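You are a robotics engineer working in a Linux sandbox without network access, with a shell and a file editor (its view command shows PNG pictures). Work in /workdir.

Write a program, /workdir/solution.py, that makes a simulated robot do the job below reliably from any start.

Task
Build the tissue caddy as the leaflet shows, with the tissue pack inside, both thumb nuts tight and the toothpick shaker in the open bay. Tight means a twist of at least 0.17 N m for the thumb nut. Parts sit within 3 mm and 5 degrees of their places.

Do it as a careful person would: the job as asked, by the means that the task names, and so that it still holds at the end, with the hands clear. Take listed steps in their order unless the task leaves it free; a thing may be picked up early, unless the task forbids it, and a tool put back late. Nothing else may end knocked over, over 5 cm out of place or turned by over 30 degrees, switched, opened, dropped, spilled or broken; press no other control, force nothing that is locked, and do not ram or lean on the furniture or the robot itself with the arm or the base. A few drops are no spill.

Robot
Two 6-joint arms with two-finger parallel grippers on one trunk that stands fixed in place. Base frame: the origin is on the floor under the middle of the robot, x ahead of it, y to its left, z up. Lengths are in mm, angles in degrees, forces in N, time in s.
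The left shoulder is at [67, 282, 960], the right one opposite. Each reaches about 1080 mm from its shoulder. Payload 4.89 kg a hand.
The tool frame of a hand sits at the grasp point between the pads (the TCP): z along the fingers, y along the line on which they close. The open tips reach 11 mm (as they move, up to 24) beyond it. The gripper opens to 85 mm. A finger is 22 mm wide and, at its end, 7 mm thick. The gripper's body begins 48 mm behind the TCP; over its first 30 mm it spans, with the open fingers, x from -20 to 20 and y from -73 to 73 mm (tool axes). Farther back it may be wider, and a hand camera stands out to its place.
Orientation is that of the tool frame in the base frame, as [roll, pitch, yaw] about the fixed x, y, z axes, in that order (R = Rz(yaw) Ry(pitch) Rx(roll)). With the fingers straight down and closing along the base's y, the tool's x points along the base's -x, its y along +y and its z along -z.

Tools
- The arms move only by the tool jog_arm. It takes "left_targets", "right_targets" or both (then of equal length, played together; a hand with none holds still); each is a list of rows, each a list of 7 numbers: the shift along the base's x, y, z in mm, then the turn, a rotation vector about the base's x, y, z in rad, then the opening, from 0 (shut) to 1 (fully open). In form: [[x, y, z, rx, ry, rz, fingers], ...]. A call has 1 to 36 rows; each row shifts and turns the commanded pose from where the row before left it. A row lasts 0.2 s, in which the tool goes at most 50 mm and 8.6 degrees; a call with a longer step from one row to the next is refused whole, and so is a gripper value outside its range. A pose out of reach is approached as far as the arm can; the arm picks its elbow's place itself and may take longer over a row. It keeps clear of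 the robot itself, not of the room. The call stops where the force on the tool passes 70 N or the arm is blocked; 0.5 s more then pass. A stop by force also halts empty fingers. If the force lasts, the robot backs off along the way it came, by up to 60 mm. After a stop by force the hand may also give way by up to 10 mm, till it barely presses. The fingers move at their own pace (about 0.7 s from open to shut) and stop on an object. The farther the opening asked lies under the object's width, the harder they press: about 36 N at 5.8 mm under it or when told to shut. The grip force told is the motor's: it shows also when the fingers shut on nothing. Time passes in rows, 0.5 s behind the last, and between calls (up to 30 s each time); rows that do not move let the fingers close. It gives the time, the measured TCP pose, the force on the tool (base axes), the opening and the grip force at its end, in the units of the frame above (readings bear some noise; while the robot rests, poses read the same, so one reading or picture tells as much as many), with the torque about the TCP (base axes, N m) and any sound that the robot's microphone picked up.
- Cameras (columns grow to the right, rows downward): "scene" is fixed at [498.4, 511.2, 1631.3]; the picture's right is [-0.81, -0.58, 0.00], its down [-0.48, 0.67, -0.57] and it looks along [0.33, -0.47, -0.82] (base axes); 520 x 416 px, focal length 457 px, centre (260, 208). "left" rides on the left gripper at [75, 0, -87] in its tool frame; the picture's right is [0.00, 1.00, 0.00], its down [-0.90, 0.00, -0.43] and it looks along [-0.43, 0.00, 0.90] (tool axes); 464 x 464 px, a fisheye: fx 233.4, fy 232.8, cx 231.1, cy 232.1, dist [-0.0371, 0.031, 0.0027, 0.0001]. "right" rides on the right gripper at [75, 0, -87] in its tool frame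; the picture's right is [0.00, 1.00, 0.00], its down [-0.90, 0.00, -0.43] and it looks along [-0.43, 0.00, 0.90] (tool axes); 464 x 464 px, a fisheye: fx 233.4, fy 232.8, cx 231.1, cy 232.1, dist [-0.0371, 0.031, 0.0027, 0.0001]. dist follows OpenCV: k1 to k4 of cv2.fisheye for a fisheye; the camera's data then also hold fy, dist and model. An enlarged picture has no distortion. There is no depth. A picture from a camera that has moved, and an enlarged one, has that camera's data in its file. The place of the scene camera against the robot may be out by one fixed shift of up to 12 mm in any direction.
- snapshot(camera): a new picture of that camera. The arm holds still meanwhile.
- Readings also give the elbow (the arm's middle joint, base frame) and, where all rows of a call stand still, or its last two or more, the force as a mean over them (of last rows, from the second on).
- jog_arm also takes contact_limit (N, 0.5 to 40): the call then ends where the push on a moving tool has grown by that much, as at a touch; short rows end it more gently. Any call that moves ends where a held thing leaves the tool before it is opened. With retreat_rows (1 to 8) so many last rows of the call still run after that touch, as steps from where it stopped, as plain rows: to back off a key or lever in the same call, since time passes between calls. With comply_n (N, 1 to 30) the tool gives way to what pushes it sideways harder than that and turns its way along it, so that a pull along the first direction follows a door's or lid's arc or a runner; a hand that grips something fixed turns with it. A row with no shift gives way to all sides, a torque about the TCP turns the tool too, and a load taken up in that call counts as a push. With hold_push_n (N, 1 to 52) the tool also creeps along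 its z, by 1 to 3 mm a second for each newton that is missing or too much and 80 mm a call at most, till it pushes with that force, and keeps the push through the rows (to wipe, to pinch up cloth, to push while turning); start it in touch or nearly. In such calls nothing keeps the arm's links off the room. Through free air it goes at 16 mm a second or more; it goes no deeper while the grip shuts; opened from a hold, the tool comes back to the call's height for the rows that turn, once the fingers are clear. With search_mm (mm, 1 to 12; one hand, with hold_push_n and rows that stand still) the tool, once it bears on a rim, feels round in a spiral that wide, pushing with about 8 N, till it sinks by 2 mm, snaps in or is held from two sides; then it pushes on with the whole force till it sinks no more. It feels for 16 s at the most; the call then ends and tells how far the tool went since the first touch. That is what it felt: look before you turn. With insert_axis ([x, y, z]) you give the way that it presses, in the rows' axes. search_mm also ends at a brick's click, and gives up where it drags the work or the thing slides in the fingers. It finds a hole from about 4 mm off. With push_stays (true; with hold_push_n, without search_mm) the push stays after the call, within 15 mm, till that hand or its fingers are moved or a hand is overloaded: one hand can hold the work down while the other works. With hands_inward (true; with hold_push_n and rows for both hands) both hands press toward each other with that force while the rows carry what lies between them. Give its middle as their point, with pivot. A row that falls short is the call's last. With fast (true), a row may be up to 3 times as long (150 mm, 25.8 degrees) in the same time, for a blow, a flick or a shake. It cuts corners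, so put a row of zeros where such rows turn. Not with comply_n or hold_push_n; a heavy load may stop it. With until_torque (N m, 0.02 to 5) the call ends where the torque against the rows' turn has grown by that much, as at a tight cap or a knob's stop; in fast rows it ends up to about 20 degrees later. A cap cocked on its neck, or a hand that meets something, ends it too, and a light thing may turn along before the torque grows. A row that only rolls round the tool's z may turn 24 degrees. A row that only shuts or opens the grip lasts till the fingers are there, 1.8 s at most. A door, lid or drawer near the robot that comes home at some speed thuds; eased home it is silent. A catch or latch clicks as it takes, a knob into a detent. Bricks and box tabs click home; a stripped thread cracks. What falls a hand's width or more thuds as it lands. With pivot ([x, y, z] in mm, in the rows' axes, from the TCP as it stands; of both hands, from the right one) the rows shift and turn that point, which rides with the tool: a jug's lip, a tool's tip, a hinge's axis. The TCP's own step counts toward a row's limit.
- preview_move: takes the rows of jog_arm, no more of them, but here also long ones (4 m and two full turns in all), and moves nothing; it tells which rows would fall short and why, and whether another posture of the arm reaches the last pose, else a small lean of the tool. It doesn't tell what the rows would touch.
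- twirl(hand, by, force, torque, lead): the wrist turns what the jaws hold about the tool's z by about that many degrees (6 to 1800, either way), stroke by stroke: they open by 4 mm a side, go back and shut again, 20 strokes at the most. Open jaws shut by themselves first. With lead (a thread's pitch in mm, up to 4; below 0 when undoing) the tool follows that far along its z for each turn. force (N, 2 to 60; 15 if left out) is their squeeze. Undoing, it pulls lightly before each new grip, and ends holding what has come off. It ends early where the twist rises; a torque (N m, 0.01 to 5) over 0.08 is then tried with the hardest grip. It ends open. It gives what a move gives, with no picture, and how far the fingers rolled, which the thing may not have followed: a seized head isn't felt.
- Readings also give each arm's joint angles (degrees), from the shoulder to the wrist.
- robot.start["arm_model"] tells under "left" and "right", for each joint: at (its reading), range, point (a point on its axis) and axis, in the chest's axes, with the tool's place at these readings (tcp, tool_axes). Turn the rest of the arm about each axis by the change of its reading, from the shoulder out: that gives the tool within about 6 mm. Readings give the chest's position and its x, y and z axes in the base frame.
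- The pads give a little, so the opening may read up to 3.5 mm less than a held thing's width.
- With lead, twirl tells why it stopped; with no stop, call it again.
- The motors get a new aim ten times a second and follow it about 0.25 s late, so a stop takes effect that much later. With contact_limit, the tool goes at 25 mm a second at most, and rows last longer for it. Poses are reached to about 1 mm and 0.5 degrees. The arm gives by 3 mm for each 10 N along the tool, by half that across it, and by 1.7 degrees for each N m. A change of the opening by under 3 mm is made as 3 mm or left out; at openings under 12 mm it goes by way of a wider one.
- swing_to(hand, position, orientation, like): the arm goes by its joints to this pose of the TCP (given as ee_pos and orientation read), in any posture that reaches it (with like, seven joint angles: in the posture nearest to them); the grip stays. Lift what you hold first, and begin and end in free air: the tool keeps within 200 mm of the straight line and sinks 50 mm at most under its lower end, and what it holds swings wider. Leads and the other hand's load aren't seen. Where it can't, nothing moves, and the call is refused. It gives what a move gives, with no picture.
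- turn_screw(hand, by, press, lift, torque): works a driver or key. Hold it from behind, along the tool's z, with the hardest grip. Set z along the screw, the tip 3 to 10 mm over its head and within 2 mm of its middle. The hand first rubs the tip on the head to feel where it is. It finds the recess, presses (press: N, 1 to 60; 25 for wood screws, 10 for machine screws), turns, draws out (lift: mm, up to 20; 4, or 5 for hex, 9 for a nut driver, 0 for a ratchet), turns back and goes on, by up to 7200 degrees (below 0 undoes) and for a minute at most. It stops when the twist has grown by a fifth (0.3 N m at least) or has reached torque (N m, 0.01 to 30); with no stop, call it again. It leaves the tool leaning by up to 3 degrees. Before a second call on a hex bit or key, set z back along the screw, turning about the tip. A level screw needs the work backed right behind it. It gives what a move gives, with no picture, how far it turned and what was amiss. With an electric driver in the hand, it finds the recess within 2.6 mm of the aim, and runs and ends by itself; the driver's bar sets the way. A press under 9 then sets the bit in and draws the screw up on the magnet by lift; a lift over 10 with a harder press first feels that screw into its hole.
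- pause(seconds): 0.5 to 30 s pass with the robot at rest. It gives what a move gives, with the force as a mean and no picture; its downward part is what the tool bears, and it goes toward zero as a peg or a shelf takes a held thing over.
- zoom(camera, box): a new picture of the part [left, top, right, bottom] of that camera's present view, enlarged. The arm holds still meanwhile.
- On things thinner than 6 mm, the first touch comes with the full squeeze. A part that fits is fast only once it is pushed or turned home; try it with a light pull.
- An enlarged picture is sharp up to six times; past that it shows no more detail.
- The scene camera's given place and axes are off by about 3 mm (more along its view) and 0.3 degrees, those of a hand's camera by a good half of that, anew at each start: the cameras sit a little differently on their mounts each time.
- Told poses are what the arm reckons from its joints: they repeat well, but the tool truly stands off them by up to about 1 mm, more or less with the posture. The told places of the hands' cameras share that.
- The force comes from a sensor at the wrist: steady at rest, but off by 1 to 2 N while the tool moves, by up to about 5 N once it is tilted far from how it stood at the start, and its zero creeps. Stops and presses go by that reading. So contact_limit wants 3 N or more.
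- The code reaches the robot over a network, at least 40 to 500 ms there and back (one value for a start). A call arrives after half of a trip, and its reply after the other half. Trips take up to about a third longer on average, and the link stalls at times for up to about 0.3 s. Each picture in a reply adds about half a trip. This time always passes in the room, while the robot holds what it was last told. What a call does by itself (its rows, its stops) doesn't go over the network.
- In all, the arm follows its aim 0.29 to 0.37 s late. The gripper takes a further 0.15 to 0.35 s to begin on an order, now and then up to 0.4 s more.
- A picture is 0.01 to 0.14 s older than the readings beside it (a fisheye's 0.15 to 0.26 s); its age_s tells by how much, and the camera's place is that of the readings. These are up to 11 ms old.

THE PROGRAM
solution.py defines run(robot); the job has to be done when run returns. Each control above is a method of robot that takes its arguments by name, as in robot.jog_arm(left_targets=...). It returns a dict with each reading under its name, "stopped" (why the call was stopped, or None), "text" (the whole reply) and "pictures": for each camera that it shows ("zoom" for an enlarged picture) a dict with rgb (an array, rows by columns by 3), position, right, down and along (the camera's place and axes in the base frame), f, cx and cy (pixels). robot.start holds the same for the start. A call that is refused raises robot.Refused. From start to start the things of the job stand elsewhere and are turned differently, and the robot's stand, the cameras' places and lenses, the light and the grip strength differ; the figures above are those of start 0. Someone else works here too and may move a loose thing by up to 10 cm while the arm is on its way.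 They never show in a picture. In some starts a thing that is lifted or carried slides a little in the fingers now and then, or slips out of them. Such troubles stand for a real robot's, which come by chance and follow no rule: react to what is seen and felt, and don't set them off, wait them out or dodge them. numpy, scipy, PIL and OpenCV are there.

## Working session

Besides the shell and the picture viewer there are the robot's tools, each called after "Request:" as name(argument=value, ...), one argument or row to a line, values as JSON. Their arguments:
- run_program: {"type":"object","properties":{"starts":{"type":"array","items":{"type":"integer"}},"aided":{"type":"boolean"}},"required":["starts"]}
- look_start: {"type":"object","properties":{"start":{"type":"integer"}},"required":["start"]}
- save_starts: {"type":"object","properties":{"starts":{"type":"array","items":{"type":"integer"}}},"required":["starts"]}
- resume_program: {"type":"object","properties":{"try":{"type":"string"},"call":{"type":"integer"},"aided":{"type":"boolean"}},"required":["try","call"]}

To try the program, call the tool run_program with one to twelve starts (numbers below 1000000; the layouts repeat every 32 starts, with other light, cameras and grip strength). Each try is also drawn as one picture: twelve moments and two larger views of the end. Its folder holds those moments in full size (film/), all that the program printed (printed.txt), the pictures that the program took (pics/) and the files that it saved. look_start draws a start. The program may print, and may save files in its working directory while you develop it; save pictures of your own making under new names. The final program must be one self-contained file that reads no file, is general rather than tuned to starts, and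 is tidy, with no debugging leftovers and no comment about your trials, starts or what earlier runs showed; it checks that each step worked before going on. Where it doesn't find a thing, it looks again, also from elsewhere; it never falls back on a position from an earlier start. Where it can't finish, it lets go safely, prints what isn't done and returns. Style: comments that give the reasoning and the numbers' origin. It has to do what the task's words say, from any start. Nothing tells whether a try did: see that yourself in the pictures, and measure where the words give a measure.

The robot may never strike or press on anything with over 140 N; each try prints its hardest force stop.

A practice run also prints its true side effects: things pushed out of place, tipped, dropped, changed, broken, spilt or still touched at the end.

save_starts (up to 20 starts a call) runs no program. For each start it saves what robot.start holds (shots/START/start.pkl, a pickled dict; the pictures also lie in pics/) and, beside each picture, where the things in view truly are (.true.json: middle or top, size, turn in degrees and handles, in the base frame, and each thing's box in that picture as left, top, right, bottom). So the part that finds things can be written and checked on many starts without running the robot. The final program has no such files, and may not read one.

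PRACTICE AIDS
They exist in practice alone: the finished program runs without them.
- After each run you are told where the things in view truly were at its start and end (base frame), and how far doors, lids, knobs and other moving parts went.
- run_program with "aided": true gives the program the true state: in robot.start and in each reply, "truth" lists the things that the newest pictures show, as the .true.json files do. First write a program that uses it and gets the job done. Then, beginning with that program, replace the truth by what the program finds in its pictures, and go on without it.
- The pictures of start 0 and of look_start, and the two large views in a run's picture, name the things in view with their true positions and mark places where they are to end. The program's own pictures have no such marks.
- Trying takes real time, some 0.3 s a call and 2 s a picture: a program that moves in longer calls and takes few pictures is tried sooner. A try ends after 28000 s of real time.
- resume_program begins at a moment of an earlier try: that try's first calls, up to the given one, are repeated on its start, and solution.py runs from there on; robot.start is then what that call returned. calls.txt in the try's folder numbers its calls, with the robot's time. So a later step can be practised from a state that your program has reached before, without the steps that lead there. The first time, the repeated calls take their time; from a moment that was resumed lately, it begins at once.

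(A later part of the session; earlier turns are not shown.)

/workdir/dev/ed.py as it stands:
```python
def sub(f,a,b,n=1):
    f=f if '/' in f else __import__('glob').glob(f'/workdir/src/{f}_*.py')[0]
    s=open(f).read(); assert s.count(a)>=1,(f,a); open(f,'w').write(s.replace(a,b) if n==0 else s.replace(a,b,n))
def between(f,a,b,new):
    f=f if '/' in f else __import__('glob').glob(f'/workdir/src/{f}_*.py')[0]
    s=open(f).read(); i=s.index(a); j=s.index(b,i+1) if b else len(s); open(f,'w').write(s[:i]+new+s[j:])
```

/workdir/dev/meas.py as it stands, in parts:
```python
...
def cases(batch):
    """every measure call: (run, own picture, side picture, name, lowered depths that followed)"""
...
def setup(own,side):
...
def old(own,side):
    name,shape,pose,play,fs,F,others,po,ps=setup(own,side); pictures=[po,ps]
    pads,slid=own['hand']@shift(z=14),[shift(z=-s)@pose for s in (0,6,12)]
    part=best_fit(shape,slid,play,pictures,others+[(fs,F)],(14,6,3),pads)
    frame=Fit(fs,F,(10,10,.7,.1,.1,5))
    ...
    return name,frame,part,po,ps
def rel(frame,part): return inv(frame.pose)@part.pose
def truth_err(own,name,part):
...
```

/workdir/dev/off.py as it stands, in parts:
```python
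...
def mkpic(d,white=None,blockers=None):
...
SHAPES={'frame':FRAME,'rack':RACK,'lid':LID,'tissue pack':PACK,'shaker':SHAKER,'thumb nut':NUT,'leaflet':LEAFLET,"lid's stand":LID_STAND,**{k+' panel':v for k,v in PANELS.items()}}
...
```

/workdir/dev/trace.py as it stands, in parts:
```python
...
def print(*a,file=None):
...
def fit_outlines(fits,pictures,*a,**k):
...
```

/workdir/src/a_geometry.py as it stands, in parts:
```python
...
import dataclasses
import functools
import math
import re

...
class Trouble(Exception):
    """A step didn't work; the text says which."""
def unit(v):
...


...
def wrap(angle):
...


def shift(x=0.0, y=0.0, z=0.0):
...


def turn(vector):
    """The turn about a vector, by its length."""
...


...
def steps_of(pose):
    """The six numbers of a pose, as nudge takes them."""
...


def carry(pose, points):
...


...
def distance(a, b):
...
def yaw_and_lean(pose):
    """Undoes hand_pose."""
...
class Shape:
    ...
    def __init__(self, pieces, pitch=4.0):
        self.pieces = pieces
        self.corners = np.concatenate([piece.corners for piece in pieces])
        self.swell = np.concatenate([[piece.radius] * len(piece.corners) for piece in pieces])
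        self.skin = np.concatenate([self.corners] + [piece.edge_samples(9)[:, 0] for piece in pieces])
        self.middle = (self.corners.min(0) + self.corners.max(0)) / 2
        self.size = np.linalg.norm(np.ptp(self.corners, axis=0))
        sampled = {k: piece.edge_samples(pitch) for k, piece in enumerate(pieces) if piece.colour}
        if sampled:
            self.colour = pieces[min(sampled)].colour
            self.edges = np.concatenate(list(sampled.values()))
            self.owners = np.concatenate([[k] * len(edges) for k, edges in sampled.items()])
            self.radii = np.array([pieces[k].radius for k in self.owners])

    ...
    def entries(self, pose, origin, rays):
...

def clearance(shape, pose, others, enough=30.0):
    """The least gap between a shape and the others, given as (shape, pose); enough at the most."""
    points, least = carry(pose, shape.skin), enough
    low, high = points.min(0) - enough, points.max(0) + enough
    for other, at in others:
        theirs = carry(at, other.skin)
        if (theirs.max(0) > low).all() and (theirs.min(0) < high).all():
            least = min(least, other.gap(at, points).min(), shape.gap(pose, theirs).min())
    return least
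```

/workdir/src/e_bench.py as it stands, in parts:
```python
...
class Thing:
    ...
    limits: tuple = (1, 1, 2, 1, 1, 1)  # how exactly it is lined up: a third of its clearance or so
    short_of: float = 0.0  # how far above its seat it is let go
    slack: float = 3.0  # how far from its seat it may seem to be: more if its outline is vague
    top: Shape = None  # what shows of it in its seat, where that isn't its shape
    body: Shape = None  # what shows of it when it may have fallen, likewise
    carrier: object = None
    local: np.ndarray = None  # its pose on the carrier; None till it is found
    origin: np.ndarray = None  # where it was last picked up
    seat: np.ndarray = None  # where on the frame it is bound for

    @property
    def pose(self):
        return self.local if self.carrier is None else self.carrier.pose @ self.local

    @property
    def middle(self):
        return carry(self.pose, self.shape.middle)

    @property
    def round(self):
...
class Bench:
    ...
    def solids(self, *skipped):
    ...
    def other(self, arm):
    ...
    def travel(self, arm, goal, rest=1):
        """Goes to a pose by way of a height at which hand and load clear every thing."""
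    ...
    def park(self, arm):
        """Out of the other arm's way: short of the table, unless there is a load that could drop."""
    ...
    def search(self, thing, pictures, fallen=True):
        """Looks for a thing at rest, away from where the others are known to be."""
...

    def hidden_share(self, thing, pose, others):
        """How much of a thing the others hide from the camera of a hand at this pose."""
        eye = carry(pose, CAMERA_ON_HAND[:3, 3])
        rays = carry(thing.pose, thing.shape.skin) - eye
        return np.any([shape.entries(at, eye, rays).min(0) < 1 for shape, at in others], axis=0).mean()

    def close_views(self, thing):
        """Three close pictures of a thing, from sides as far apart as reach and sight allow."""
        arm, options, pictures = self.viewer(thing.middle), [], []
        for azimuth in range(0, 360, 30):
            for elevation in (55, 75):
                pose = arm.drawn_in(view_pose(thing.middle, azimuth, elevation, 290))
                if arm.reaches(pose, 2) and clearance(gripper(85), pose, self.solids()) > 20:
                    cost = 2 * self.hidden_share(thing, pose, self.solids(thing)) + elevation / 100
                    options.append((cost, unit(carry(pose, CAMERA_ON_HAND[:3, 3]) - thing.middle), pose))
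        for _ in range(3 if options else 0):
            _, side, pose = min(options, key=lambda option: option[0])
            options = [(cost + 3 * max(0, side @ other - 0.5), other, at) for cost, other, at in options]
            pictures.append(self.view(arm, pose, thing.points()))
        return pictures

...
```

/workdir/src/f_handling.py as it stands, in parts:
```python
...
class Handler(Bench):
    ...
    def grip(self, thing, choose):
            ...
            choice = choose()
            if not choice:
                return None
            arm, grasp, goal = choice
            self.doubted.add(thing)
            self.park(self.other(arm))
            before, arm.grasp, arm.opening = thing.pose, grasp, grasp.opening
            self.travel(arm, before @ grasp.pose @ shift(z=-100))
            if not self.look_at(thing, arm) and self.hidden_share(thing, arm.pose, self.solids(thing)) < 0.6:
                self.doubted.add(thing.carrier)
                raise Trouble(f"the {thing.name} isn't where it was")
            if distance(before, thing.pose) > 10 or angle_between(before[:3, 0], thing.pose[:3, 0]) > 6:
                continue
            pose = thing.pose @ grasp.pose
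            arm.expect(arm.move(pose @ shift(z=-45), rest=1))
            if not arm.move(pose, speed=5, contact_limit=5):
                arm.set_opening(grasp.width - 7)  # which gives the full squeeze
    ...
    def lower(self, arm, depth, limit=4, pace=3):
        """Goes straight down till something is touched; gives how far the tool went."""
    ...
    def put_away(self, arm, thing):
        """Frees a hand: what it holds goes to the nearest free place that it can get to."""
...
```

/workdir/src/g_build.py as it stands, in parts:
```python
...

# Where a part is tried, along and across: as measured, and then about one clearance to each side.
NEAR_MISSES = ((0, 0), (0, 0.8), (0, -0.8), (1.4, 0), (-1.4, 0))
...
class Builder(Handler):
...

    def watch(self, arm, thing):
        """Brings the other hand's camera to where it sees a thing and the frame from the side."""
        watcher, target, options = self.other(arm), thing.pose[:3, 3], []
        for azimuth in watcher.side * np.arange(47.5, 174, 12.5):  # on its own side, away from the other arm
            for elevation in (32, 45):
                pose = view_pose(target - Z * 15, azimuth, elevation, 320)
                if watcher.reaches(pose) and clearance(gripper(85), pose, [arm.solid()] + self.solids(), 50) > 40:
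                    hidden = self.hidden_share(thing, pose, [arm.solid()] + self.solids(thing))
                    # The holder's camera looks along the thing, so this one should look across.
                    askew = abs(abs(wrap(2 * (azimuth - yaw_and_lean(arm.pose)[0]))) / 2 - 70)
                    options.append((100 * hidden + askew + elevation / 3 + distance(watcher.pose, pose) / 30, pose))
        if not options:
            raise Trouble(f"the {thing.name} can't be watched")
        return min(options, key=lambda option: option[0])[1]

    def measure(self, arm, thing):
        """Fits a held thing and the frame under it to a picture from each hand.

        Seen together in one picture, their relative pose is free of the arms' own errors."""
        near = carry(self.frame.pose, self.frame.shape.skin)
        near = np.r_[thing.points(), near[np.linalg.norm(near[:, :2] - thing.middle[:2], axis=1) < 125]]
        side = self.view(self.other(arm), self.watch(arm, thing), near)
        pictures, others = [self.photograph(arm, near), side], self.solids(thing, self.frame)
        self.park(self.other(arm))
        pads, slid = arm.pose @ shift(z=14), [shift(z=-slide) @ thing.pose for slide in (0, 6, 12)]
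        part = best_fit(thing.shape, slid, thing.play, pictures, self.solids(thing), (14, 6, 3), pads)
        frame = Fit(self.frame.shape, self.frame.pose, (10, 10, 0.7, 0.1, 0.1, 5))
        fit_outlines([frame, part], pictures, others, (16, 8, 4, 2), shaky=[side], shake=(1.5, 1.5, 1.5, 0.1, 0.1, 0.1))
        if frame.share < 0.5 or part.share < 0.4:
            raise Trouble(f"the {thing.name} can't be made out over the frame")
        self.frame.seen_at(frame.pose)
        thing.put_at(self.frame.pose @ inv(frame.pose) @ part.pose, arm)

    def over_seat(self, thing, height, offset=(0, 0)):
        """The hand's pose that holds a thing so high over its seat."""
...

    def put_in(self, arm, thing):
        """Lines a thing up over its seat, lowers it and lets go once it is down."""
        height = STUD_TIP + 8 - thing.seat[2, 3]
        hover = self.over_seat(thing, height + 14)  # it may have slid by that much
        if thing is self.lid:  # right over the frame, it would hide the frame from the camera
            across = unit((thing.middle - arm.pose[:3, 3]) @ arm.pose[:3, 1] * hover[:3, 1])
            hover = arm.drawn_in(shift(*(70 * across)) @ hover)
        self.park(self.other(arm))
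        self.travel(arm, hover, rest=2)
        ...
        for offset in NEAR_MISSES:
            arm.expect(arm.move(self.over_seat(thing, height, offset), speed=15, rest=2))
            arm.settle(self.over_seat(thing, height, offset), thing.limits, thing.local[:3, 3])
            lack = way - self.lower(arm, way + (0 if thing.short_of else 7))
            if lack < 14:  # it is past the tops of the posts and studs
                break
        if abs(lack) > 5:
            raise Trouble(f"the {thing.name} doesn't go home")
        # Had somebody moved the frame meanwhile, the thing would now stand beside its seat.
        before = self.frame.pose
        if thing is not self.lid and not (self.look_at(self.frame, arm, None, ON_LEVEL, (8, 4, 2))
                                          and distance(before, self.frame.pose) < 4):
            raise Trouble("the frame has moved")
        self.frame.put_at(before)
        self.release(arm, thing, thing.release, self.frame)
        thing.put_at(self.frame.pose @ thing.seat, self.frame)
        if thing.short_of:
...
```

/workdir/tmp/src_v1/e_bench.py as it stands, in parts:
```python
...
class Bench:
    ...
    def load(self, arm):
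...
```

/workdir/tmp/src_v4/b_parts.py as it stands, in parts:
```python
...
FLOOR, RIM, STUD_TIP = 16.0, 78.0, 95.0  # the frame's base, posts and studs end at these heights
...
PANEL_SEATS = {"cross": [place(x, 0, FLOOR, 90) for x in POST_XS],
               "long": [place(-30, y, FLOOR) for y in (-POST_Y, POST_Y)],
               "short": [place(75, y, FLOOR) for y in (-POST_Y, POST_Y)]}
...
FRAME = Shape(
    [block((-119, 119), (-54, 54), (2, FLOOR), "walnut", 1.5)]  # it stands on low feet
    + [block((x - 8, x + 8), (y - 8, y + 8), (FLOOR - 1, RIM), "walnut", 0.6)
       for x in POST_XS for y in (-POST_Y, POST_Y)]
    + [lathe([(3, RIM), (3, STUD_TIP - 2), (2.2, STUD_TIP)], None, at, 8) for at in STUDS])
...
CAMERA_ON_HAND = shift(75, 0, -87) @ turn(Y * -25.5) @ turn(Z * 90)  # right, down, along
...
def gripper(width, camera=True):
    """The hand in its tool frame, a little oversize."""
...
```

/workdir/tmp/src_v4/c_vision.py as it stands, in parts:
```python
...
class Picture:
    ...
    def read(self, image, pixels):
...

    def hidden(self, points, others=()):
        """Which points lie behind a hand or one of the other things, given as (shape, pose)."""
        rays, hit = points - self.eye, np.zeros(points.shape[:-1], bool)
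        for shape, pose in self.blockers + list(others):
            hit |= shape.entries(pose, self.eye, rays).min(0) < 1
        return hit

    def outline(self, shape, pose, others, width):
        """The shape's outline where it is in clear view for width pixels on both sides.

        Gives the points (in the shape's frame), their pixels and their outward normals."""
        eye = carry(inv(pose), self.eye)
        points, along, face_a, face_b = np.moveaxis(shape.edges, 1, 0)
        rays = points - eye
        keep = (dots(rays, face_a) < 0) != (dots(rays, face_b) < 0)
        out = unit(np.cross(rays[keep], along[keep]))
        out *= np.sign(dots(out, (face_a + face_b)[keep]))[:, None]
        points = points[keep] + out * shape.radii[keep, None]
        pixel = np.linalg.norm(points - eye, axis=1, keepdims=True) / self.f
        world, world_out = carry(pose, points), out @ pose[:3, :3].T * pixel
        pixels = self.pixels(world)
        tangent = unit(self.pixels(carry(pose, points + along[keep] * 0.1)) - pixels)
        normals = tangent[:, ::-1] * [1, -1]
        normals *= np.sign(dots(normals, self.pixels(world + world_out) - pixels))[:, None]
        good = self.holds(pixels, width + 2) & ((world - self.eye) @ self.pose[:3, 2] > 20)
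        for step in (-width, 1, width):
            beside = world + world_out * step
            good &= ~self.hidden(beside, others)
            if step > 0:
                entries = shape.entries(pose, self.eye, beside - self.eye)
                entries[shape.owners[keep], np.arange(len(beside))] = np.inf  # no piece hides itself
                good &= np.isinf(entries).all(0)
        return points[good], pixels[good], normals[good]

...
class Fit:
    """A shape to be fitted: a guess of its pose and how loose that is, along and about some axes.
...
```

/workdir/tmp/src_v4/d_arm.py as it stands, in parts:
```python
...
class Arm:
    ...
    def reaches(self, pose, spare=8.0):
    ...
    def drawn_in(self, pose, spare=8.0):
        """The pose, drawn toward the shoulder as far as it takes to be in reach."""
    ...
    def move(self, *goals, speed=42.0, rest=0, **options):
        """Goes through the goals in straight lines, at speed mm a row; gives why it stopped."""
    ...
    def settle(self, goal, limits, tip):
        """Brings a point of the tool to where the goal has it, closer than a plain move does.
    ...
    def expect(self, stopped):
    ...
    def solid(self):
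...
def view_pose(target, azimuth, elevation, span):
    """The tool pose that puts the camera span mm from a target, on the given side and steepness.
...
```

View /workdir/tmp/a.png

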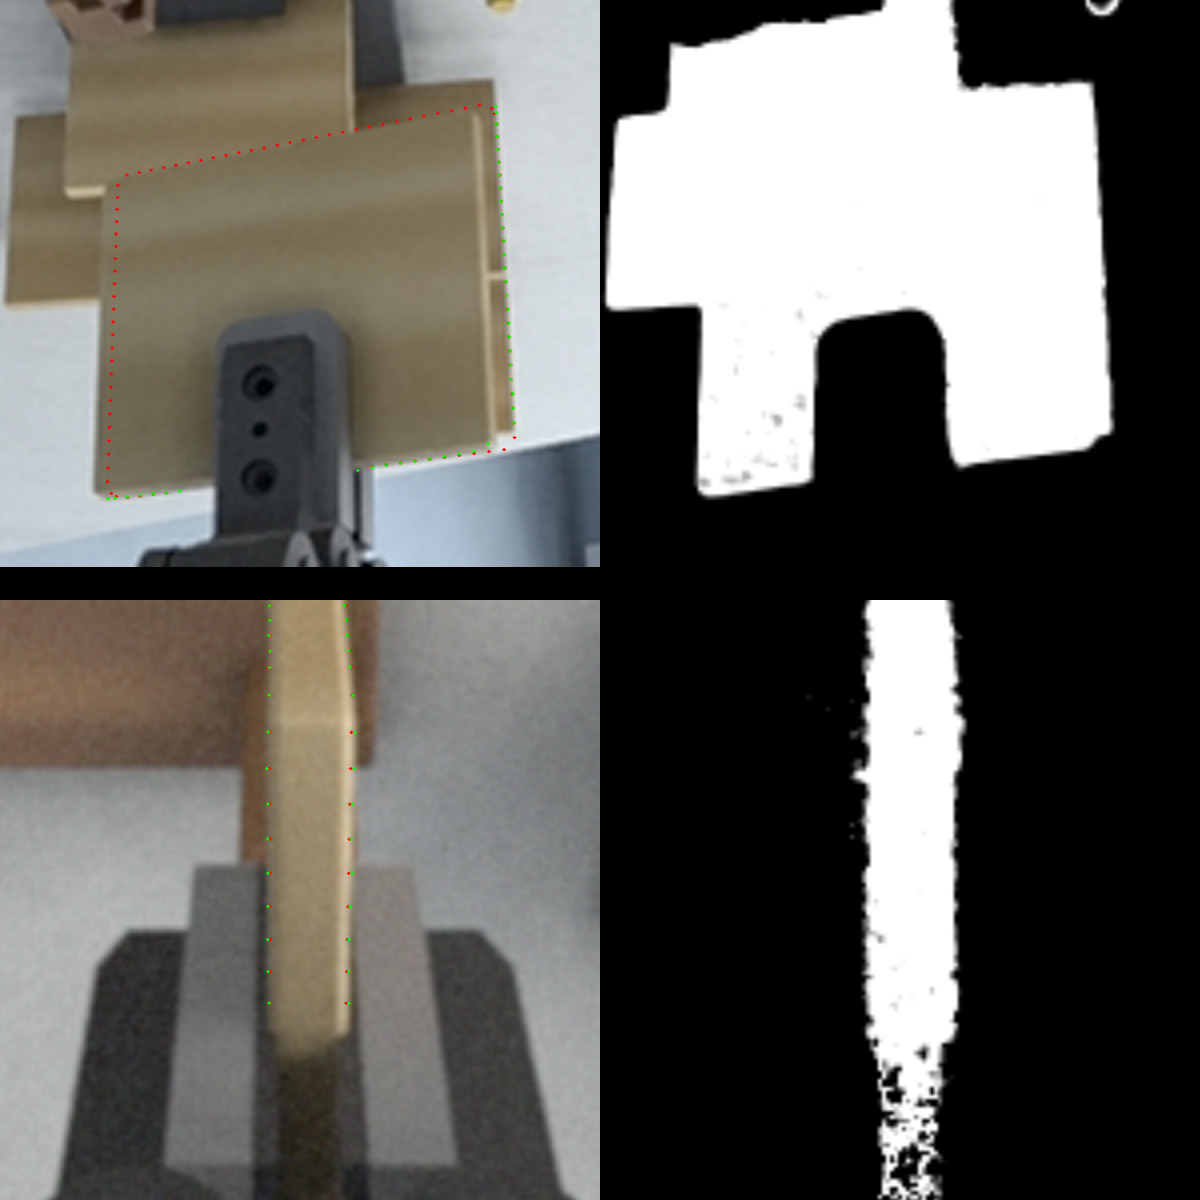

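```bash
cd /workdir && grep -v "^      best\|settled\|TOUCH" runs/025_start72/trace.txt | cut -c1-190 | sed -n '12,150p'
```

```text
[11 20s] set_aside shaker 
   grasp shaker   right [788.98 -62.2  817.92] (29.370312475560453, array([ 0., -0.,  0.])) goal (687.00,-300.00,740.00) yaw 14.37 tilt 0.00
  [17 35s] opening 33.0 right [790.1, -63.4, 818.1] [179.9, -0.4, -150.7] F [-0.2, -0.1, 0.3] T [0.0, -0.03, 0.0] w 38.9 20.0
    [20 40s] jog_arm >> stopped in row 11 (right hand): the held thing left the tool; the commanded pose is now the measured one
trying again: the right arm was stopped: stopped in row 11 (right hand): the held thing left the tool; the commanded pose is now the measured one
[20 40s] recover 
[21 42s] find_again frame
      !! truth shaker [ 733. -214.  760.] yaw -8.0 tilt 90 off [ 24.19  36.01 -49.1 ] 0
   found (978.18,-119.23,738.50) yaw -97.39 tilt 0.00
[25 50s] find_again shaker
      locate green103 p[8, 9] ['740,-169,760,-98 s0.89 0.88', '740,-169,760,-98 s0.89 0.86', '731,-236,759,82 s0.89 0.74']
   examined True (740.11,-169.20,758.95) yaw -98.60 tilt 89.05 p 10
   found (740.11,-169.20,758.95) yaw -98.60 tilt 89.05
[35 81s] bring_frame 
[35 81s] set_aside shaker 
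   grasp shaker   right [ 733.6  -211.7   773.58] (81.30167135533341, array([-0.,  0.,  0.])) goal (728.85,-380.06,758.95) yaw 111.40 tilt 89.05
  [40 93s] opening 33.0 right [732.6, -210.3, 773.1] [179.8, 0.2, -98.0] F [0.6, 0.9, 0.3] T [-0.11, 0.09, 0.0] w 38.5 19.7
  [44 106s] lower right 29.0 -> 24.6 right [713.6, -339.6, 774.5] [-179.9, 0.3, 111.1] F [-0.2, 0.1, 0.2] T [0.01, -0.02, 0.02] w 38.1 20.3
  [45 108s] opening 56.0 right [713.7, -339.7, 774.6] [-179.9, 0.3, 111.1] F [-0.1, 0.0, 0.5] T [0.02, -0.01, 0.02] w 55.9 0.0
[47 110s] find_again shaker
   examined True (729.62,-377.42,758.95) yaw 110.93 tilt 89.02 p 16
   found (729.62,-377.42,758.95) yaw 110.93 tilt 89.02
   grasp frame   right [ 925.01 -218.21  814.56] (-7.393080123684781, array([ 0., -0.,  0.])) goal (708.18,-89.23,740.00) yaw -89.39 tilt 0.00
  [62 148s] opening 9.0 right [923.9, -218.8, 819.5] [180.0, 0.2, 172.5] F [-0.2, -1.6, 0.9] T [0.03, -0.01, -0.01] w 15.9 13.1
    [64 153s] jog_arm >> stopped in row 21 (right hand): the held thing left the tool; the commanded pose is now the measured one
  [64 153s] glide right [753.6, -215.6, 815.5] [179.9, 0.1, -179.2] F [0.5, 0.2, -0.1] T [-0.02, 0.06, 0.0] w 9.6 0.1
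  [65 155s] opening 36.0 right [753.7, -215.7, 816.0] [179.9, 0.1, -179.2] F [0.1, 0.3, -0.1] T [-0.03, 0.02, 0.0] w 36.3 0.0
[66 156s] find_again frame
      !! truth frame [ 860. -128.  787.] yaw -108.0 tilt 0 off [ 68.05 -19.1    0.  ] -19
      locate walnut273 p[21, 22] ['861,-127,740,-108 s0.90 0.89', '861,-127,740,-108 s0.78 0.89', '861,-127,740,72 s0.86 0.78']
   found (861.09,-127.17,738.50) yaw -107.87 tilt 0.00
   grasp frame   right [ 866.93 -239.38  814.56] (-17.874696492352992, array([ 0., -0.,  0.])) goal (711.09,-87.17,740.00) yaw -91.87 tilt 0.00
  [75 177s] opening 9.0 right [865.4, -238.0, 819.9] [-180.0, 0.0, 161.9] F [-0.5, -1.9, 1.1] T [-0.08, 0.02, 0.1] w 15.9 13.9
  [77 182s] glide right [748.2, -193.7, 816.1] [179.8, 0.0, 177.6] F [1.3, 1.1, 0.8] T [-0.15, -0.01, -0.12] w 15.9 13.9
  [78 183s] opening 36.0 right [748.2, -193.6, 816.1] [179.8, 0.0, 178.1] F [0.3, 0.7, 1.1] T [-0.09, 0.03, 0.0] w 35.9 0.1
[79 184s] find_again frame
   found (715.58,-86.45,738.50) yaw -92.57 tilt 0.00
[83 192s] calibrate right
      fit walnut273 p[27, 28, 29, 30] 0.96 n995 d [ 0.92  0.22  0.08 -0.03 -0.04 -0.1 ] [-0.44 -1.33  5.93 -0.01  0.01 -0.05]
   mount [-0.44 -1.33  5.93 -0.01  0.01 -0.05] (716.46,-86.20,738.50) yaw -92.67 tilt 0.00
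[91 209s] calibrate left
      fit walnut273 p[31, 32, 33, 34] 0.96 n990 d [-0.99 -1.49  0.02 -0.03 -0.04 -0.05] [ 0.74 -0.83  2.92 -0.15 -0.07 -0.15]
   mount [ 0.74 -0.83  2.92 -0.15 -0.07 -0.15] (715.44,-87.66,738.50) yaw -92.72 tilt 0.00
[100 229s] fit cross panel 
[100 229s] stand_up cross panel
   grasp cross panel   14.0  left [750.01 167.43 808.7 ] (-9.57329588541832, array([-0.,  0.,  0.])) goal (720.42,17.23,754.50) yaw -2.72 tilt 0.00
  [105 238s] opening -2.0 left [751.0, 168.3, 809.7] [-180.0, 0.0, 170.7] F [-0.3, 0.2, -0.1] T [-0.01, -0.06, 0.01] w 4.8 19.1
      fit walnut273 p[38, 37] 0.84 n293 d [ 0.43 -0.19 -0.62  0.   -0.06 -0.04] [ 0.77 -0.84 -1.93  0.05  0.05  0.01]
      fit pine92 p[38, 37] 0.73 n135 d [-1.67  0.2   1.24 -0.    0.34 -0.01] 
   in hand [-0.29 -0.57 62.4   0.    0.4   0.35] frame (715.81,-87.85,738.50) yaw -92.76 tilt 0.00
  [117 267s] lower left 94.0 -> 86.5 left [720.7, 17.4, 817.6] [179.9, 0.5, 177.5] F [-0.5, -0.7, 0.4] T [0.1, -0.04, -0.01] w 4.8 18.7
  [119 269s] opening 14.0 left [719.9, 17.4, 817.6] [179.9, 0.5, 177.5] F [-0.4, -0.8, -0.3] T [0.13, -0.06, -0.01] w 14.1 0.1
   MISFIT cross panel [ 0.   -0.02  0.14]
[122 271s] fit cross panel 
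[122 271s] stand_up cross panel
   grasp cross panel   14.0  left [734.04  72.76 808.7 ] (-9.57329588541832, array([-0.,  0.,  0.])) goal (713.65,-132.79,754.50) yaw -2.76 tilt 0.00
  [127 279s] opening -2.0 left [734.3, 73.0, 809.0] [-180.0, 0.1, 170.5] F [0.1, 0.6, 0.4] T [0.07, 0.0, -0.01] w 4.8 18.6
      fit walnut273 p[44, 43] 0.94 n355 d [-0.06 -0.25 -0.94 -0.01 -0.    0.04] [ 0.86 -1.51 -3.62  0.05 -0.09 -0.01]
      fit pine92 p[44, 43] 0.72 n133 d [-0.55  0.16  1.75 -0.   -0.09  0.01] 
   in hand [-0.64 -0.72 61.77 -0.01  0.    0.27] frame (715.75,-88.09,738.50) yaw -92.72 tilt 0.00
  [137 303s] lower left 94.0 -> 85.5 left [713.1, -132.2, 817.0] [-179.8, 0.2, 177.5] F [0.3, 0.4, 1.2] T [0.06, 0.06, -0.02] w 4.8 18.4
  [139 305s] opening 14.0 left [713.0, -132.2, 817.0] [-179.8, 0.2, 177.5] F [0.7, -0.2, 0.6] T [0.06, 0.1, 0.0] w 14.1 0.0
   MISFIT cross panel [-0.    0.04  0.08]
[142 307s] fit cross panel 
[142 307s] stand_up cross panel
   grasp cross panel   14.0  left [760.65 230.54 808.7 ] (-9.57329588541832, array([-0.,  0.,  0.])) goal (710.77,-192.97,754.50) yaw -2.72 tilt 0.00
  [147 317s] opening -2.0 left [761.0, 230.5, 808.6] [179.9, -0.1, 170.2] F [-0.1, 1.3, 0.1] T [-0.01, -0.05, 0.0] w 4.8 18.4
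      fit walnut273 p[50, 49] 0.94 n303 d [ 0.09  0.71 -1.32  0.   -0.03  0.11] [ 0.73 -1.54 -3.06  0.08 -0.08  0.02]
      fit pine92 p[50, 49] 0.66 n125 d [-0.57  0.26 -4.9  -0.   -0.11  0.04] 
   in hand [-0.56 -0.59 60.55  0.   -0.19  0.23] frame (715.81,-87.38,738.50) yaw -92.61 tilt 0.00
  [156 336s] lower left 94.0 -> 25.5 left [711.4, -191.0, 876.6] [-179.8, 0.0, 177.8] F [0.1, 0.1, -0.2] T [0.0, 0.0, -0.02] w 4.8 18.6
  [162 347s] lower left 94.0 -> 28.0 left [711.1, -191.5, 874.5] [-179.8, -0.3, 177.8] F [0.2, -0.1, -0.5] T [0.05, 0.02, -0.01] w 4.8 18.5
  [169 359s] lower left 94.0 -> 29.9 left [710.7, -192.7, 871.9] [179.9, -0.4, 177.8] F [-0.1, -0.3, -0.4] T [0.06, -0.03, -0.02] w 4.8 18.6
  [173 368s] lower left 94.0 -> 32.3 left [712.1, -192.1, 869.8] [179.9, -0.1, 177.4] F [-0.1, -0.7, 0.1] T [0.12, -0.03, -0.01] w 4.8 18.4
  [176 374s] lower left 94.0 -> 34.8 left [708.8, -191.9, 867.8] [179.9, -0.1, 177.4] F [0.6, -0.2, -0.2] T [0.04, 0.08, -0.01] w 4.8 19.0
trying again: the cross panel doesn't go home
[176 374s] recover 
[177 377s] find_again frame
      !! truth cross panel [755. 420. 947.] yaw 0.0 tilt 13 off [ 2.34  0.09 -3.41] 0
   found (716.70,-85.52,738.50) yaw -92.68 tilt 0.00
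[182 389s] fit cross panel 
      !! truth cross panel [ 713. -190.  882.] yaw -2.0 tilt 12 off [ 1.72  0.95 -3.9 ] 0
      fit walnut273 p[54, 53] 0.91 n301 d [-0.82 -1.74 -1.21 -0.01 -0.02  0.09] [ 0.74 -1.26 -3.44  0.08 -0.08 -0.01]
      fit pine92 p[54, 53] 0.65 n115 d [  1.76   0.13   5.68  -0.   -12.4    0.02] 
   in hand [ -8.8   -0.48  63.83  -0.03 -12.57   0.25] frame (715.87,-87.25,738.50) yaw -92.59 tilt 0.00
trying again: the seat of the cross panel is out of reach
[188 406s] recover 
[189 407s] find_again frame
   found (716.78,-85.24,738.50) yaw -92.74 tilt 0.00
[194 420s] fit cross panel 
      fit walnut273 p[58, 57] 0.82 n223 d [-1.55 -2.22 -0.61  0.06  0.02  0.03] [ 1.6  -1.   -1.88  0.11  0.03 -0.03]
      fit pine92 p[58, 57] 0.86 n163 d [-0.41 -0.14  4.94 -0.01  0.06  0.02] 
   in hand [ -8.98  -0.56  68.13   0.02 -12.53   0.28] frame (715.24,-87.51,738.50) yaw -92.71 tilt 0.00
trying again: the seat of the cross panel is out of reach
[200 438s] recover 
[201 440s] find_again frame
   found (716.38,-85.24,738.50) yaw -92.69 tilt 0.00
[206 452s] put_away left cross panel
    [208 458s] jog_arm >> heard: thud | stopped in row 7 (left hand): the held thing left the tool; the commanded pose is now the measured one
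trying again: the left arm was stopped: stopped in row 7 (left hand): the held thing left the tool; the commanded pose is now the measured one
[208 458s] recover 
  [209 459s] opening 9.0 left [767.1, 420.2, 879.0] [179.8, -8.6, -179.9] F [-0.1, 0.2, -0.8] T [0.0, -0.01, 0.0] w 10.0 0.1
[210 461s] find_again frame
      !! truth cross panel [767. 453. 742.] yaw -1.0 tilt 90 off [  3.31  32.9  -99.07] -1
   found (716.78,-85.20,738.50) yaw -92.73 tilt 0.00
[215 472s] find_again cross panel
      locate pine92 p[63, 64] ['767,482,742,-1 s0.94 0.95', '765,420,742,179 s0.94 0.95', '767,482,742,-1 s0.92 0.94']
   found (766.77,481.76,741.90) yaw -1.29 tilt 90.00
[220 483s] fit cross panel 
[220 483s] stand_up cross panel
   tipping left (88.70627732893337, array([36.89, -0.83,  0.  ])) to (766.07,451.02,742.40) yaw -1.29 tilt 0.00
  [225 494s] opening 62.8 left [766.2, 448.7, 760.8] [179.7, 36.5, -91.6] F [-1.1, 0.1, 2.2] T [-0.18, -0.09, -0.11] w 70.7 20.0
trying again: the left hand lost what it held
[228 502s] recover 
[229 505s] find_again frame
      !! truth cross panel [765. 410. 742.] yaw -8.0 tilt 90 off [ -0.34 -41.74 -29.02] -7
   found (716.43,-85.28,738.50) yaw -92.72 tilt 0.00
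[234 518s] find_again cross panel
      locate pine92 p[68, 69] ['760,379,742,172 s0.92 0.93', '769,440,742,-8 s0.92 0.93', '761,379,742,172 s0.92 0.92']
   found (760.46,378.75,741.90) yaw 171.77 tilt 90.00
[239 529s] fit cross panel 
[239 529s] stand_up cross panel
[239 529s] set_aside cross panel
   grasp cross panel   left [764.86 409.18 759.71] (-8.23307467327848, array([ 0., -0.,  0.])) goal (777.27,380.97,741.90) yaw -128.23 tilt 90.00
  [244 542s] opening 53.3 left [764.9, 409.0, 759.4] [-179.7, -0.2, 171.5] F [0.1, 0.1, 0.8] T [0.01, 0.01, -0.02] w 61.4 20.6
  [247 549s] lower left 29.0 -> 26.5 left [754.1, 400.3, 759.3] [179.9, 0.0, -128.5] F [0.3, 0.2, 0.7] T [-0.02, 0.04, 0.0] w 61.4 20.0
  [248 550s] opening 76.3 left [753.0, 400.0, 759.4] [179.9, 0.0, -128.5] F [0.5, 0.7, 0.1] T [-0.07, 0.08, 0.01] w 77.0 0.1
[250 552s] find_again cross panel
   found (777.35,380.78,741.90) yaw -128.16 tilt 90.00
   tipping left (-38.15855972684938, array([-22.8 , -29.01,   0.  ])) to (753.17,399.78,742.40) yaw -128.16 tilt 0.00
  [259 574s] opening 62.8 left [748.8, 402.3, 761.7] [180.0, 37.0, 141.9] F [0.1, -0.3, 0.6] T [0.05, 0.03, 0.0] w 70.7 20.7
    [261 578s] jog_arm >> stopped in row 5 (left hand): the held thing left the tool; the commanded pose is now the measured one
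trying again: the left arm was stopped: stopped in row 5 (left hand): the held thing left the tool; the commanded pose is now the measured one
[261 578s] recover 
[262 581s] find_again frame
      !! truth cross panel [759. 404. 742.] yaw 49.0 tilt 90 off [  7.66   4.41 -28.84] -3
   found (716.60,-85.22,738.50) yaw -92.70 tilt 0.00
[267 591s] find_again cross panel
   found (781.66,383.55,741.90) yaw -131.22 tilt 90.00
```

```bash
cd /workdir && cat > dev/miss.py <<'EOF'
import sys,glob,re
n=0
for b in sys.argv[1:]:
  for d in sorted(glob.glob(f'/workdir/runs/{b}*')):
    T=open(d+'/trace.txt').read().split('\n'); name=None; out=[]
    for i,l in enumerate(T):
        m=re.match(r'\[\d+ \d+s\] fit (\w+)',l)
        if m: name=m[1]
        if 'in hand' in l:
            low=[]; n+=1
            for k in T[i+1:i+30]:
                if k.startswith('[') or 'trying again' in k or 'opening' in k: break
                q=re.search(r'lower \w+ ([\d.]+).* -> ([\d.]+)',k)
                if q: low.append(round(float(q[1])-float(q[2])))
            if len(low)!=1 or low[0]>11: out.append(f'{name}{low}')
    mounts=[l.split(']')[0][9:] for l in T if 'mount' in l]
    print(d.split('/')[-1],' '.join(re.sub(' +',' ',m)[:20] for m in mounts),*out)
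print(n,'measurements')
EOF
python3 dev/miss.py 020 021 022 025
```

```text
020_start32  None[63, 64, 64, 65] None[64, 64, 65] None[64, 65] None[65]
020_start33  None[83, 4, 4] None[4, 4]
020_start34  None[18]
020_start35  None[64, 64, 64, 3] None[64, 64, 3] None[64, 3] None[18]
020_start36 
020_start37  None[65, 64, 65, 64] None[64, 65, 64] None[65, 64] None[64]
020_start38  None[63, 62, 3] None[62, 3]
020_start39 
020_start40  None[62, 2] None[62, 62, 62, 62] None[62, 62, 62] None[62, 62] None[62]
020_start41 
020_start42  None[64, 63, 62, 62] None[63, 62, 62] None[62, 62] None[62]
020_start43  None[10, 3] None[24]
021_start32 [-1.36 1.36 0.32 -0. [ 0.02 1.08 -0.7 0.2 shaker[64] shaker[67] shaker[71]
021_start33 [ 0.43 -1.42 -3.74 0 [-2.06 0.45 1.48 0.0
021_start34 [ 0.37 1.28 1.13 -0. [-0.59 0.81 -0.49 -0
021_start35 [-0.2 -0.57 2.18 0.1 [ 0.07 0.7 -0.53 0.0 cross[64] long[51] long[51] long[50]
022_start32 [-0.84 0.79 0.22 -0. [ 0.25 0.92 -0.71 0. cross[68, 8]
022_start33 [ 0.16 -1.55 -3.93 - [-1.93 0.49 1.47 0.1
022_start34 [ 0.5 1.48 1.12 -0.2 [-0.21 0.73 -0.51 -0
022_start35 [ 0.04 -0.42 2.15 0. [ 0.54 0.81 -0.46 0. cross[68, 8] cross[69, 9]
022_start36 [ 0.11 3.55 -1.04 -0 [-0.12 -0.39 -0.58 0 cross[12] short[69, 74, 15]
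022_start39 [-1.89 -1. 2.66 -0.0 [ 1.19 1.82 -4.04 -0 short[68, 69, 8] short[68, 68, 8] lid[23, 14]
022_start41 [-0.16 0.33 -1.56 0. [-0.06 1.62 0.5 0.11
022_start43 [-1.94 -1.33 -2.23 0 [-1.2 -1.78 0.73 0.1 short[60, 65, 5]
025_start64 [ 0.74 -1.42 -1.19 0 [-0.46 -2.43 3.01 -0
025_start65 [-1.38 -1.53 4.21 -0 [-1.64 -1.94 -0.32 0 cross[68, 67, 68, 67, 67] cross[68, 67, 68, 72, 71] cross[68, 67, 67, 67, 66] cross[69, 68, 68, 68, 68] cross[67, 67, 67, 67, 67] cross[68, 68, 67, 68, 68]
025_start66 [ 0.71 -1.91 -2.22 - [ 0.87 -1.31 -3.06 -
025_start67 [ 3.33 -0.52 1.22 0. [-2.55 0.33 -0.22 -0 cross[12]
025_start68 [-0.13 0.82 1.65 0.0 [-1.83 -1.07 3.92 -0 lid[17] lid[23, 6]
025_start69 [ 1.32 -1.46 -1.27 0 [-0.07 0.95 0. -0.01 cross[15] short[13]
025_start70 [ 1.19 -1.04 -0.42 0 [ 0.21 -1.49 -0.16 - cross[68, 8] cross[69, 68, 67, 68, 9] short[68, 70, 8]
025_start71 [ 0.24 -3.57 2.83 -0 [-0.83 -0.83 1.91 0. cross[68, 68, 68, 69, 7]
025_start72 [-0.44 -1.33 5.93 -0 [ 0.74 -0.83 2.92 -0 cross[68, 66, 64, 62, 59] cross[] cross[]
025_start73 [-2.63 0.14 -1.16 -0 [-0.59 -1.25 1.01 -0
025_start74 [-1.87 -2.08 0.6 -0. [ 0.21 0.34 -1.09 0. cross[69, 68, 67, 69, 8] cross[69, 69, 69, 69, 8]
025_start75 [ 2.45 1.39 0.64 0.0 [-0.82 -0.22 -0.9 -0
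332 measurements
```

```bash
cd /workdir && cat > tmp/e.py <<'EOF'
import sys; sys.path.insert(0,'dev')
from ed import *
sub('a','import functools\n','import functools\nimport itertools\n')
sub('a','''        if sampled:
            self.colour = pieces[min(sampled)].colour
''','''        self.colour = pieces[min(sampled)].colour if sampled else None
        if sampled:
''')
sub('a','''def clearance(shape''','''def obscured(eye, points, others, colour=None):
    """Which points lie behind one of the others, given as (shape, pose), or before one of this colour."""
    hit = np.zeros(points.shape[:-1], bool)
    for shape, pose in others:
        hit |= shape.entries(pose, eye, points - eye).min(0) < (np.inf if colour and shape.colour == colour else 1)
    return hit


def clearance(shape''')
between('c','    def hidden(self','    def outline(','''    def hidden(self, points, others=(), colour=None):
        return obscured(self.eye, points, self.blockers + list(others), colour)

''')
sub('c','good &= ~self.hidden(beside, others)','good &= ~self.hidden(beside, others, shape.colour)')
between('e','    def hidden_share(','    def close_views(','''    def hidden_share(self, thing, pose, *more):
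        """How much of a thing can't be made out from the camera of a hand at this pose."""
        eye, points = carry(pose, CAMERA_ON_HAND[:3, 3]), carry(thing.pose, thing.shape.skin)
        return obscured(eye, points, self.solids(thing) + list(more), thing.shape.colour).mean()

''')
sub('e','self.hidden_share(thing, pose, self.solids(thing))','self.hidden_share(thing, pose)')
sub('f','self.hidden_share(thing, arm.pose, self.solids(thing))','self.hidden_share(thing, arm.pose)')
between('g','    def watch(self','    def measure(','''    def watch(self, arm, thing):
        """A pose from which the other hand's camera sees a held thing and the frame from the side."""
        watcher, target, options = self.other(arm), thing.pose[:3, 3], []
        for azimuth in watcher.side * np.arange(47.5, 174, 12.5):  # on its own side, away from the other arm
            for elevation in (32, 45, 56):
                pose = view_pose(target - Z * 15, azimuth, elevation, 320)
                if watcher.reaches(pose) and clearance(gripper(85), pose, [arm.solid()] + self.solids(), 50) > 40:
                    # The holder's camera looks along the thing, so this one should look across.
                    askew = abs(abs(wrap(2 * (azimuth - yaw_and_lean(arm.pose)[0]))) / 2 - 70)
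                    cost = 100 * self.hidden_share(thing, pose, arm.solid()) + askew + elevation / 3
                    # A view that has led to a miss would lead to it again.
                    cost += 40 * sum(distance(pose, used) < 100 for used in thing.watched_from)
                    options.append((cost + distance(watcher.pose, pose) / 30, pose))
        if not options:
            raise Trouble(f"the {thing.name} can't be watched")
        thing.watched_from += (min(options, key=lambda option: option[0])[1],)
        return thing.watched_from[-1]

''')
sub('e','''    seat: np.ndarray = None  # where on the frame it is bound for
''','''    seat: np.ndarray = None  # where on the frame it is bound for
    watched_from: tuple = ()  # the hand poses from which it was measured over that seat
    misses: int = 0  # how often it has been tried beside that measure
''')
between('g','# Where a part is tried','NUT_RUN','''# Where a part that misses its way in is tried next, along and across: one clearance to each side.
NEAR_MISSES = ((0, 0.8), (0, -0.8), (1.4, 0), (-1.4, 0))
''')
between('g','    def put_in(self','        # Had somebody moved','''    def feel_in(self, arm, thing, height):
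        """Lines a thing up at a height over its seat and lowers it; gives how far it stops short."""
        way, offset, lacks = height - thing.short_of, (0, 0), []
        for _ in range(len(NEAR_MISSES) + 1):
            arm.expect(arm.move(self.over_seat(thing, height, offset), speed=15, rest=2))
            arm.settle(self.over_seat(thing, height, offset), thing.limits, thing.local[:3, 3])
            # It meets the studs' tips after 8 mm and the posts' tops after 25. A touch there has to
            # be gentle, or it would swing in the pads.
            lack = way - self.lower(arm, 32, pace=1.2)
            if way - lack > 30.5:
                lack -= self.lower(arm, lack + (0 if thing.short_of else 7))
            lacks.append(lack)
            if lack < 14 or 2 < abs(lack - lacks[0]) < 12:  # it is in, or has shifted in the pads
                break
            offset, thing.misses = NEAR_MISSES[thing.misses % len(NEAR_MISSES)], thing.misses + 1
        return lack

    def put_in(self, arm, thing):
        """Measures a held thing over its seat, lowers it and lets go once it is down."""
        height = STUD_TIP + 8 - thing.seat[2, 3]
        hover = self.over_seat(thing, height + 14)  # it may have slid by that much
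        if thing is self.lid:  # right over the frame, it would hide the frame from the camera
            across = unit((thing.middle - arm.pose[:3, 3]) @ arm.pose[:3, 1] * hover[:3, 1])
            hover = shift(*(70 * across)) @ hover
        self.park(self.other(arm))
        self.travel(arm, arm.drawn_in(hover), rest=2)
        self.measure(arm, thing)
        if not arm.reaches(self.over_seat(thing, height), 1):
            self.put_away(arm, thing)
            raise Trouble(f"the seat of the {thing.name} is out of reach")
        if abs(self.feel_in(arm, thing, height)) > 5:
            raise Trouble(f"the {thing.name} doesn't go home")
''')
EOF
python3 tmp/e.py; cat > tmp/t.py <<'EOF'
exec(open('/workdir/dev/meas.py').read())
import pickle
R={}
for run,k,own,side,low in cases('025'):
    if 'panel' not in setup(own,side)[0]: continue
    name,frame,part,po,ps=old(own,side)
    e=truth_err(own,name,part)
    if not(len(low)==1 and low[0]<14) or part.share<.6 or abs(e[0])>1.6: print(run,k,name,f'{part.share:.2f} n{part.count} {frame.share:.2f}',low,e)
EOF
python3 tmp/t.py
```

```text
025_start65 28 cross panel 0.79 n74 0.93 [68, 67, 68, 67, 67] [0.08 0.27 2.06]
025_start65 32 cross panel 0.79 n77 0.91 [68, 67, 68, 72, 71] [ 0.44 -0.03  2.54]
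025_start65 36 cross panel 0.97 n95 0.90 [68, 67, 67, 67, 66] [0.26 0.03 2.75]
025_start65 56 cross panel 0.88 n84 0.93 [69, 68, 68, 68, 68] [-0.8  -0.24  2.33]
025_start65 60 cross panel 0.92 n91 0.93 [67, 67, 67, 67, 67] [-0.33  0.08  2.46]
025_start65 68 cross panel 0.95 n105 0.93 [68, 68, 67, 68, 68] [-0.36 -0.55  1.69]
025_start66 51 long panel 0.97 n249 0.89 [-1] [1.67 0.19 1.17]
025_start69 25 cross panel 0.97 n149 0.92 [15] [0.85 0.03 1.84]
025_start70 31 cross panel 0.91 n130 0.91 [68, 8] [-0.8   0.38  1.46]
025_start70 37 cross panel 0.93 n133 0.90 [69, 68, 67, 68, 9] [-0.99  0.83  2.12]
025_start70 61 short panel 0.75 n77 0.83 [68, 70, 8] [-1.07 -0.39  0.58]
025_start71 32 cross panel 0.96 n147 0.93 [68, 68, 68, 69, 7] [ 0.53 -0.36  1.85]
025_start72 50 cross panel 0.90 n125 0.94 [68, 66, 64, 62, 59] [0.54 1.17 2.14]
025_start72 54 cross panel 0.89 n113 0.91 [] [0.44 0.9  1.16]
025_start72 58 cross panel 0.86 n163 0.82 [] [0.55 0.9  1.7 ]
025_start74 19 cross panel 0.88 n135 0.94 [69, 68, 67, 69, 8] [0.43 1.73 1.46]
025_start74 25 cross panel 0.93 n174 0.93 [69, 69, 69, 69, 8] [0.64 1.85 0.84]
025_start75 49 long panel 0.92 n235 0.91 [-1] [-2.04  0.24  1.55]
025_start75 61 short panel 0.98 n124 0.86 [8] [ 1.82 -0.05  1.05]
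```

```bash
cd /workdir && cat >> dev/meas.py <<'EOF'
def recal(run,z=740,loose=(30,30,.3,.1,.1,30)):
    d=f'/workdir/runs/{run}'; T=open(d+'/trace.txt').read(); L=pickle.load(open(d+'/log.pkl','rb')); M={}
    for m in _re.finditer(r'fit walnut273 p\[(\d+, \d+, \d+, \d+)\]',T):
        D=[L[int(k)] for k in m[1].split(',')]; P=[mkpic(dict(x,pose=x['told'])) for x in D]
        th=D[0]['things']; F=th[0][1].copy(); F[2,3]=z
        f=Fit(FRAME,F,loose)
        M[D[0]['arm']]=fit_outlines([f],P,[(SHAPES[n],U) for n,U in th[1:]],shaky=P,shake=(2,2,3,.2,.2,.2))
    return M
def fixed(d,M,z=740):
    th=[(n,T if n!='frame' else shift(z=z-T[2,3])@T) for n,T in d['things']]
    return dict(d,pose=d['told']@M[d['arm']],things=th)
EOF
cat > tmp/t.py <<'EOF'
exec(open('/workdir/dev/meas.py').read())
MM={}
for run,k,own,side,low in cases('025_start7'):
    if 'cross' not in setup(own,side)[0] and len(low)==1: continue
    if run not in MM: MM[run]=recal(run); print(run,[steps_of(m) for m in MM[run].values()])
    name,frame,part,po,ps=old(own,side); _,f2,p2,_,_=old(fixed(own,MM[run]),fixed(side,MM[run]))
    seat=min([s@turn(Z*a) for s in PANEL_SEATS[name.split()[0]] for a in (0,180)],key=lambda s:np.abs(s-rel(frame,part))[:3].sum())
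    # the aim that the new measure would give, against the old one, in the seat's axes
    d=(rel(frame,part)-rel(f2,p2))[:3,3]@seat[:3,:3]
    print(run,k,name,low,d,'z',f2.pose[2,3].round(2))
EOF
python3 tmp/t.py
```

```text
025_start70 [array([ 1.2 , -0.3 , -1.69,  0.18, -0.03, -0.06]), array([ 0.22, -0.74, -1.43, -0.08,  0.15, -0.12])]
025_start70 25 cross panel [7] [-0.01 -0.03  0.02] z 739.29
025_start70 31 cross panel [68, 8] [-0.   -0.04  0.02] z 738.97
025_start70 37 cross panel [69, 68, 67, 68, 9] [ 0.   -0.01  0.01] z 738.56
025_start70 61 short panel [68, 70, 8] [0.17 0.01 0.13] z 739.74
025_start71 [array([ 0.25, -2.82,  1.55, -0.  ,  0.17, -0.02]), array([-0.83, -0.08,  0.64,  0.07, -0.18,  0.01])]
025_start71 26 cross panel [7] [ 0.01 -0.01  0.01] z 739.26
025_start71 32 cross panel [68, 68, 68, 69, 7] [-0.   -0.   -0.01] z 739.55
025_start71 38 cross panel [7] [-0.02 -0.01  0.  ] z 739.47
025_start72 [array([-0.43, -0.59,  4.66, -0.01,  0.  , -0.04]), array([ 0.74, -0.1 ,  1.64, -0.15, -0.07, -0.15])]
025_start72 38 cross panel [8] [-0.02 -0.03  0.03] z 739.35
025_start72 44 cross panel [8] [-0.   -0.02  0.01] z 739.03
025_start72 50 cross panel [68, 66, 64, 62, 59] [ 0.01 -0.01 -0.  ] z 738.64
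025_start72 54 cross panel [] [ 0.01 -0.01  0.01] z 738.76
025_start72 58 cross panel [] [ 0.02 -0.02  0.  ] z 739.21
025_start73 [array([-2.63,  0.88, -2.43, -0.1 ,  0.13, -0.05]), array([-0.59, -0.5 , -0.26, -0.19,  0.19, -0.07])]
025_start73 19 cross panel [7] [-0.   -0.01  0.01] z 739.45
025_start73 25 cross panel [8] [-0.01  0.01  0.01] z 739.11
025_start73 31 cross panel [8] [-0.04 -0.    0.03] z 738.86
025_start74 [array([-1.88, -1.33, -0.67, -0.07,  0.12, -0.12]), array([ 0.2 ,  1.09, -2.36,  0.08, -0.05, -0.02])]
025_start74 19 cross panel [69, 68, 67, 69, 8] [-0.02  0.02  0.03] z 738.97
025_start74 25 cross panel [69, 69, 69, 69, 8] [-0.01 -0.01  0.01] z 739.17
025_start74 31 cross panel [8] [-0.01 -0.02  0.02] z 739.03
025_start75 [array([ 2.46,  2.14, -0.64,  0.03,  0.05, -0.  ]), array([-0.82,  0.52, -2.18, -0.26, -0.02, -0.02])]
025_start75 19 cross panel [8] [ 0.02 -0.04  0.03] z 739.06
025_start75 25 cross panel [7] [ 0.01 -0.01 -0.01] z 738.87
025_start75 31 cross panel [8] [ 0.02  0.01 -0.  ] z 738.83
```

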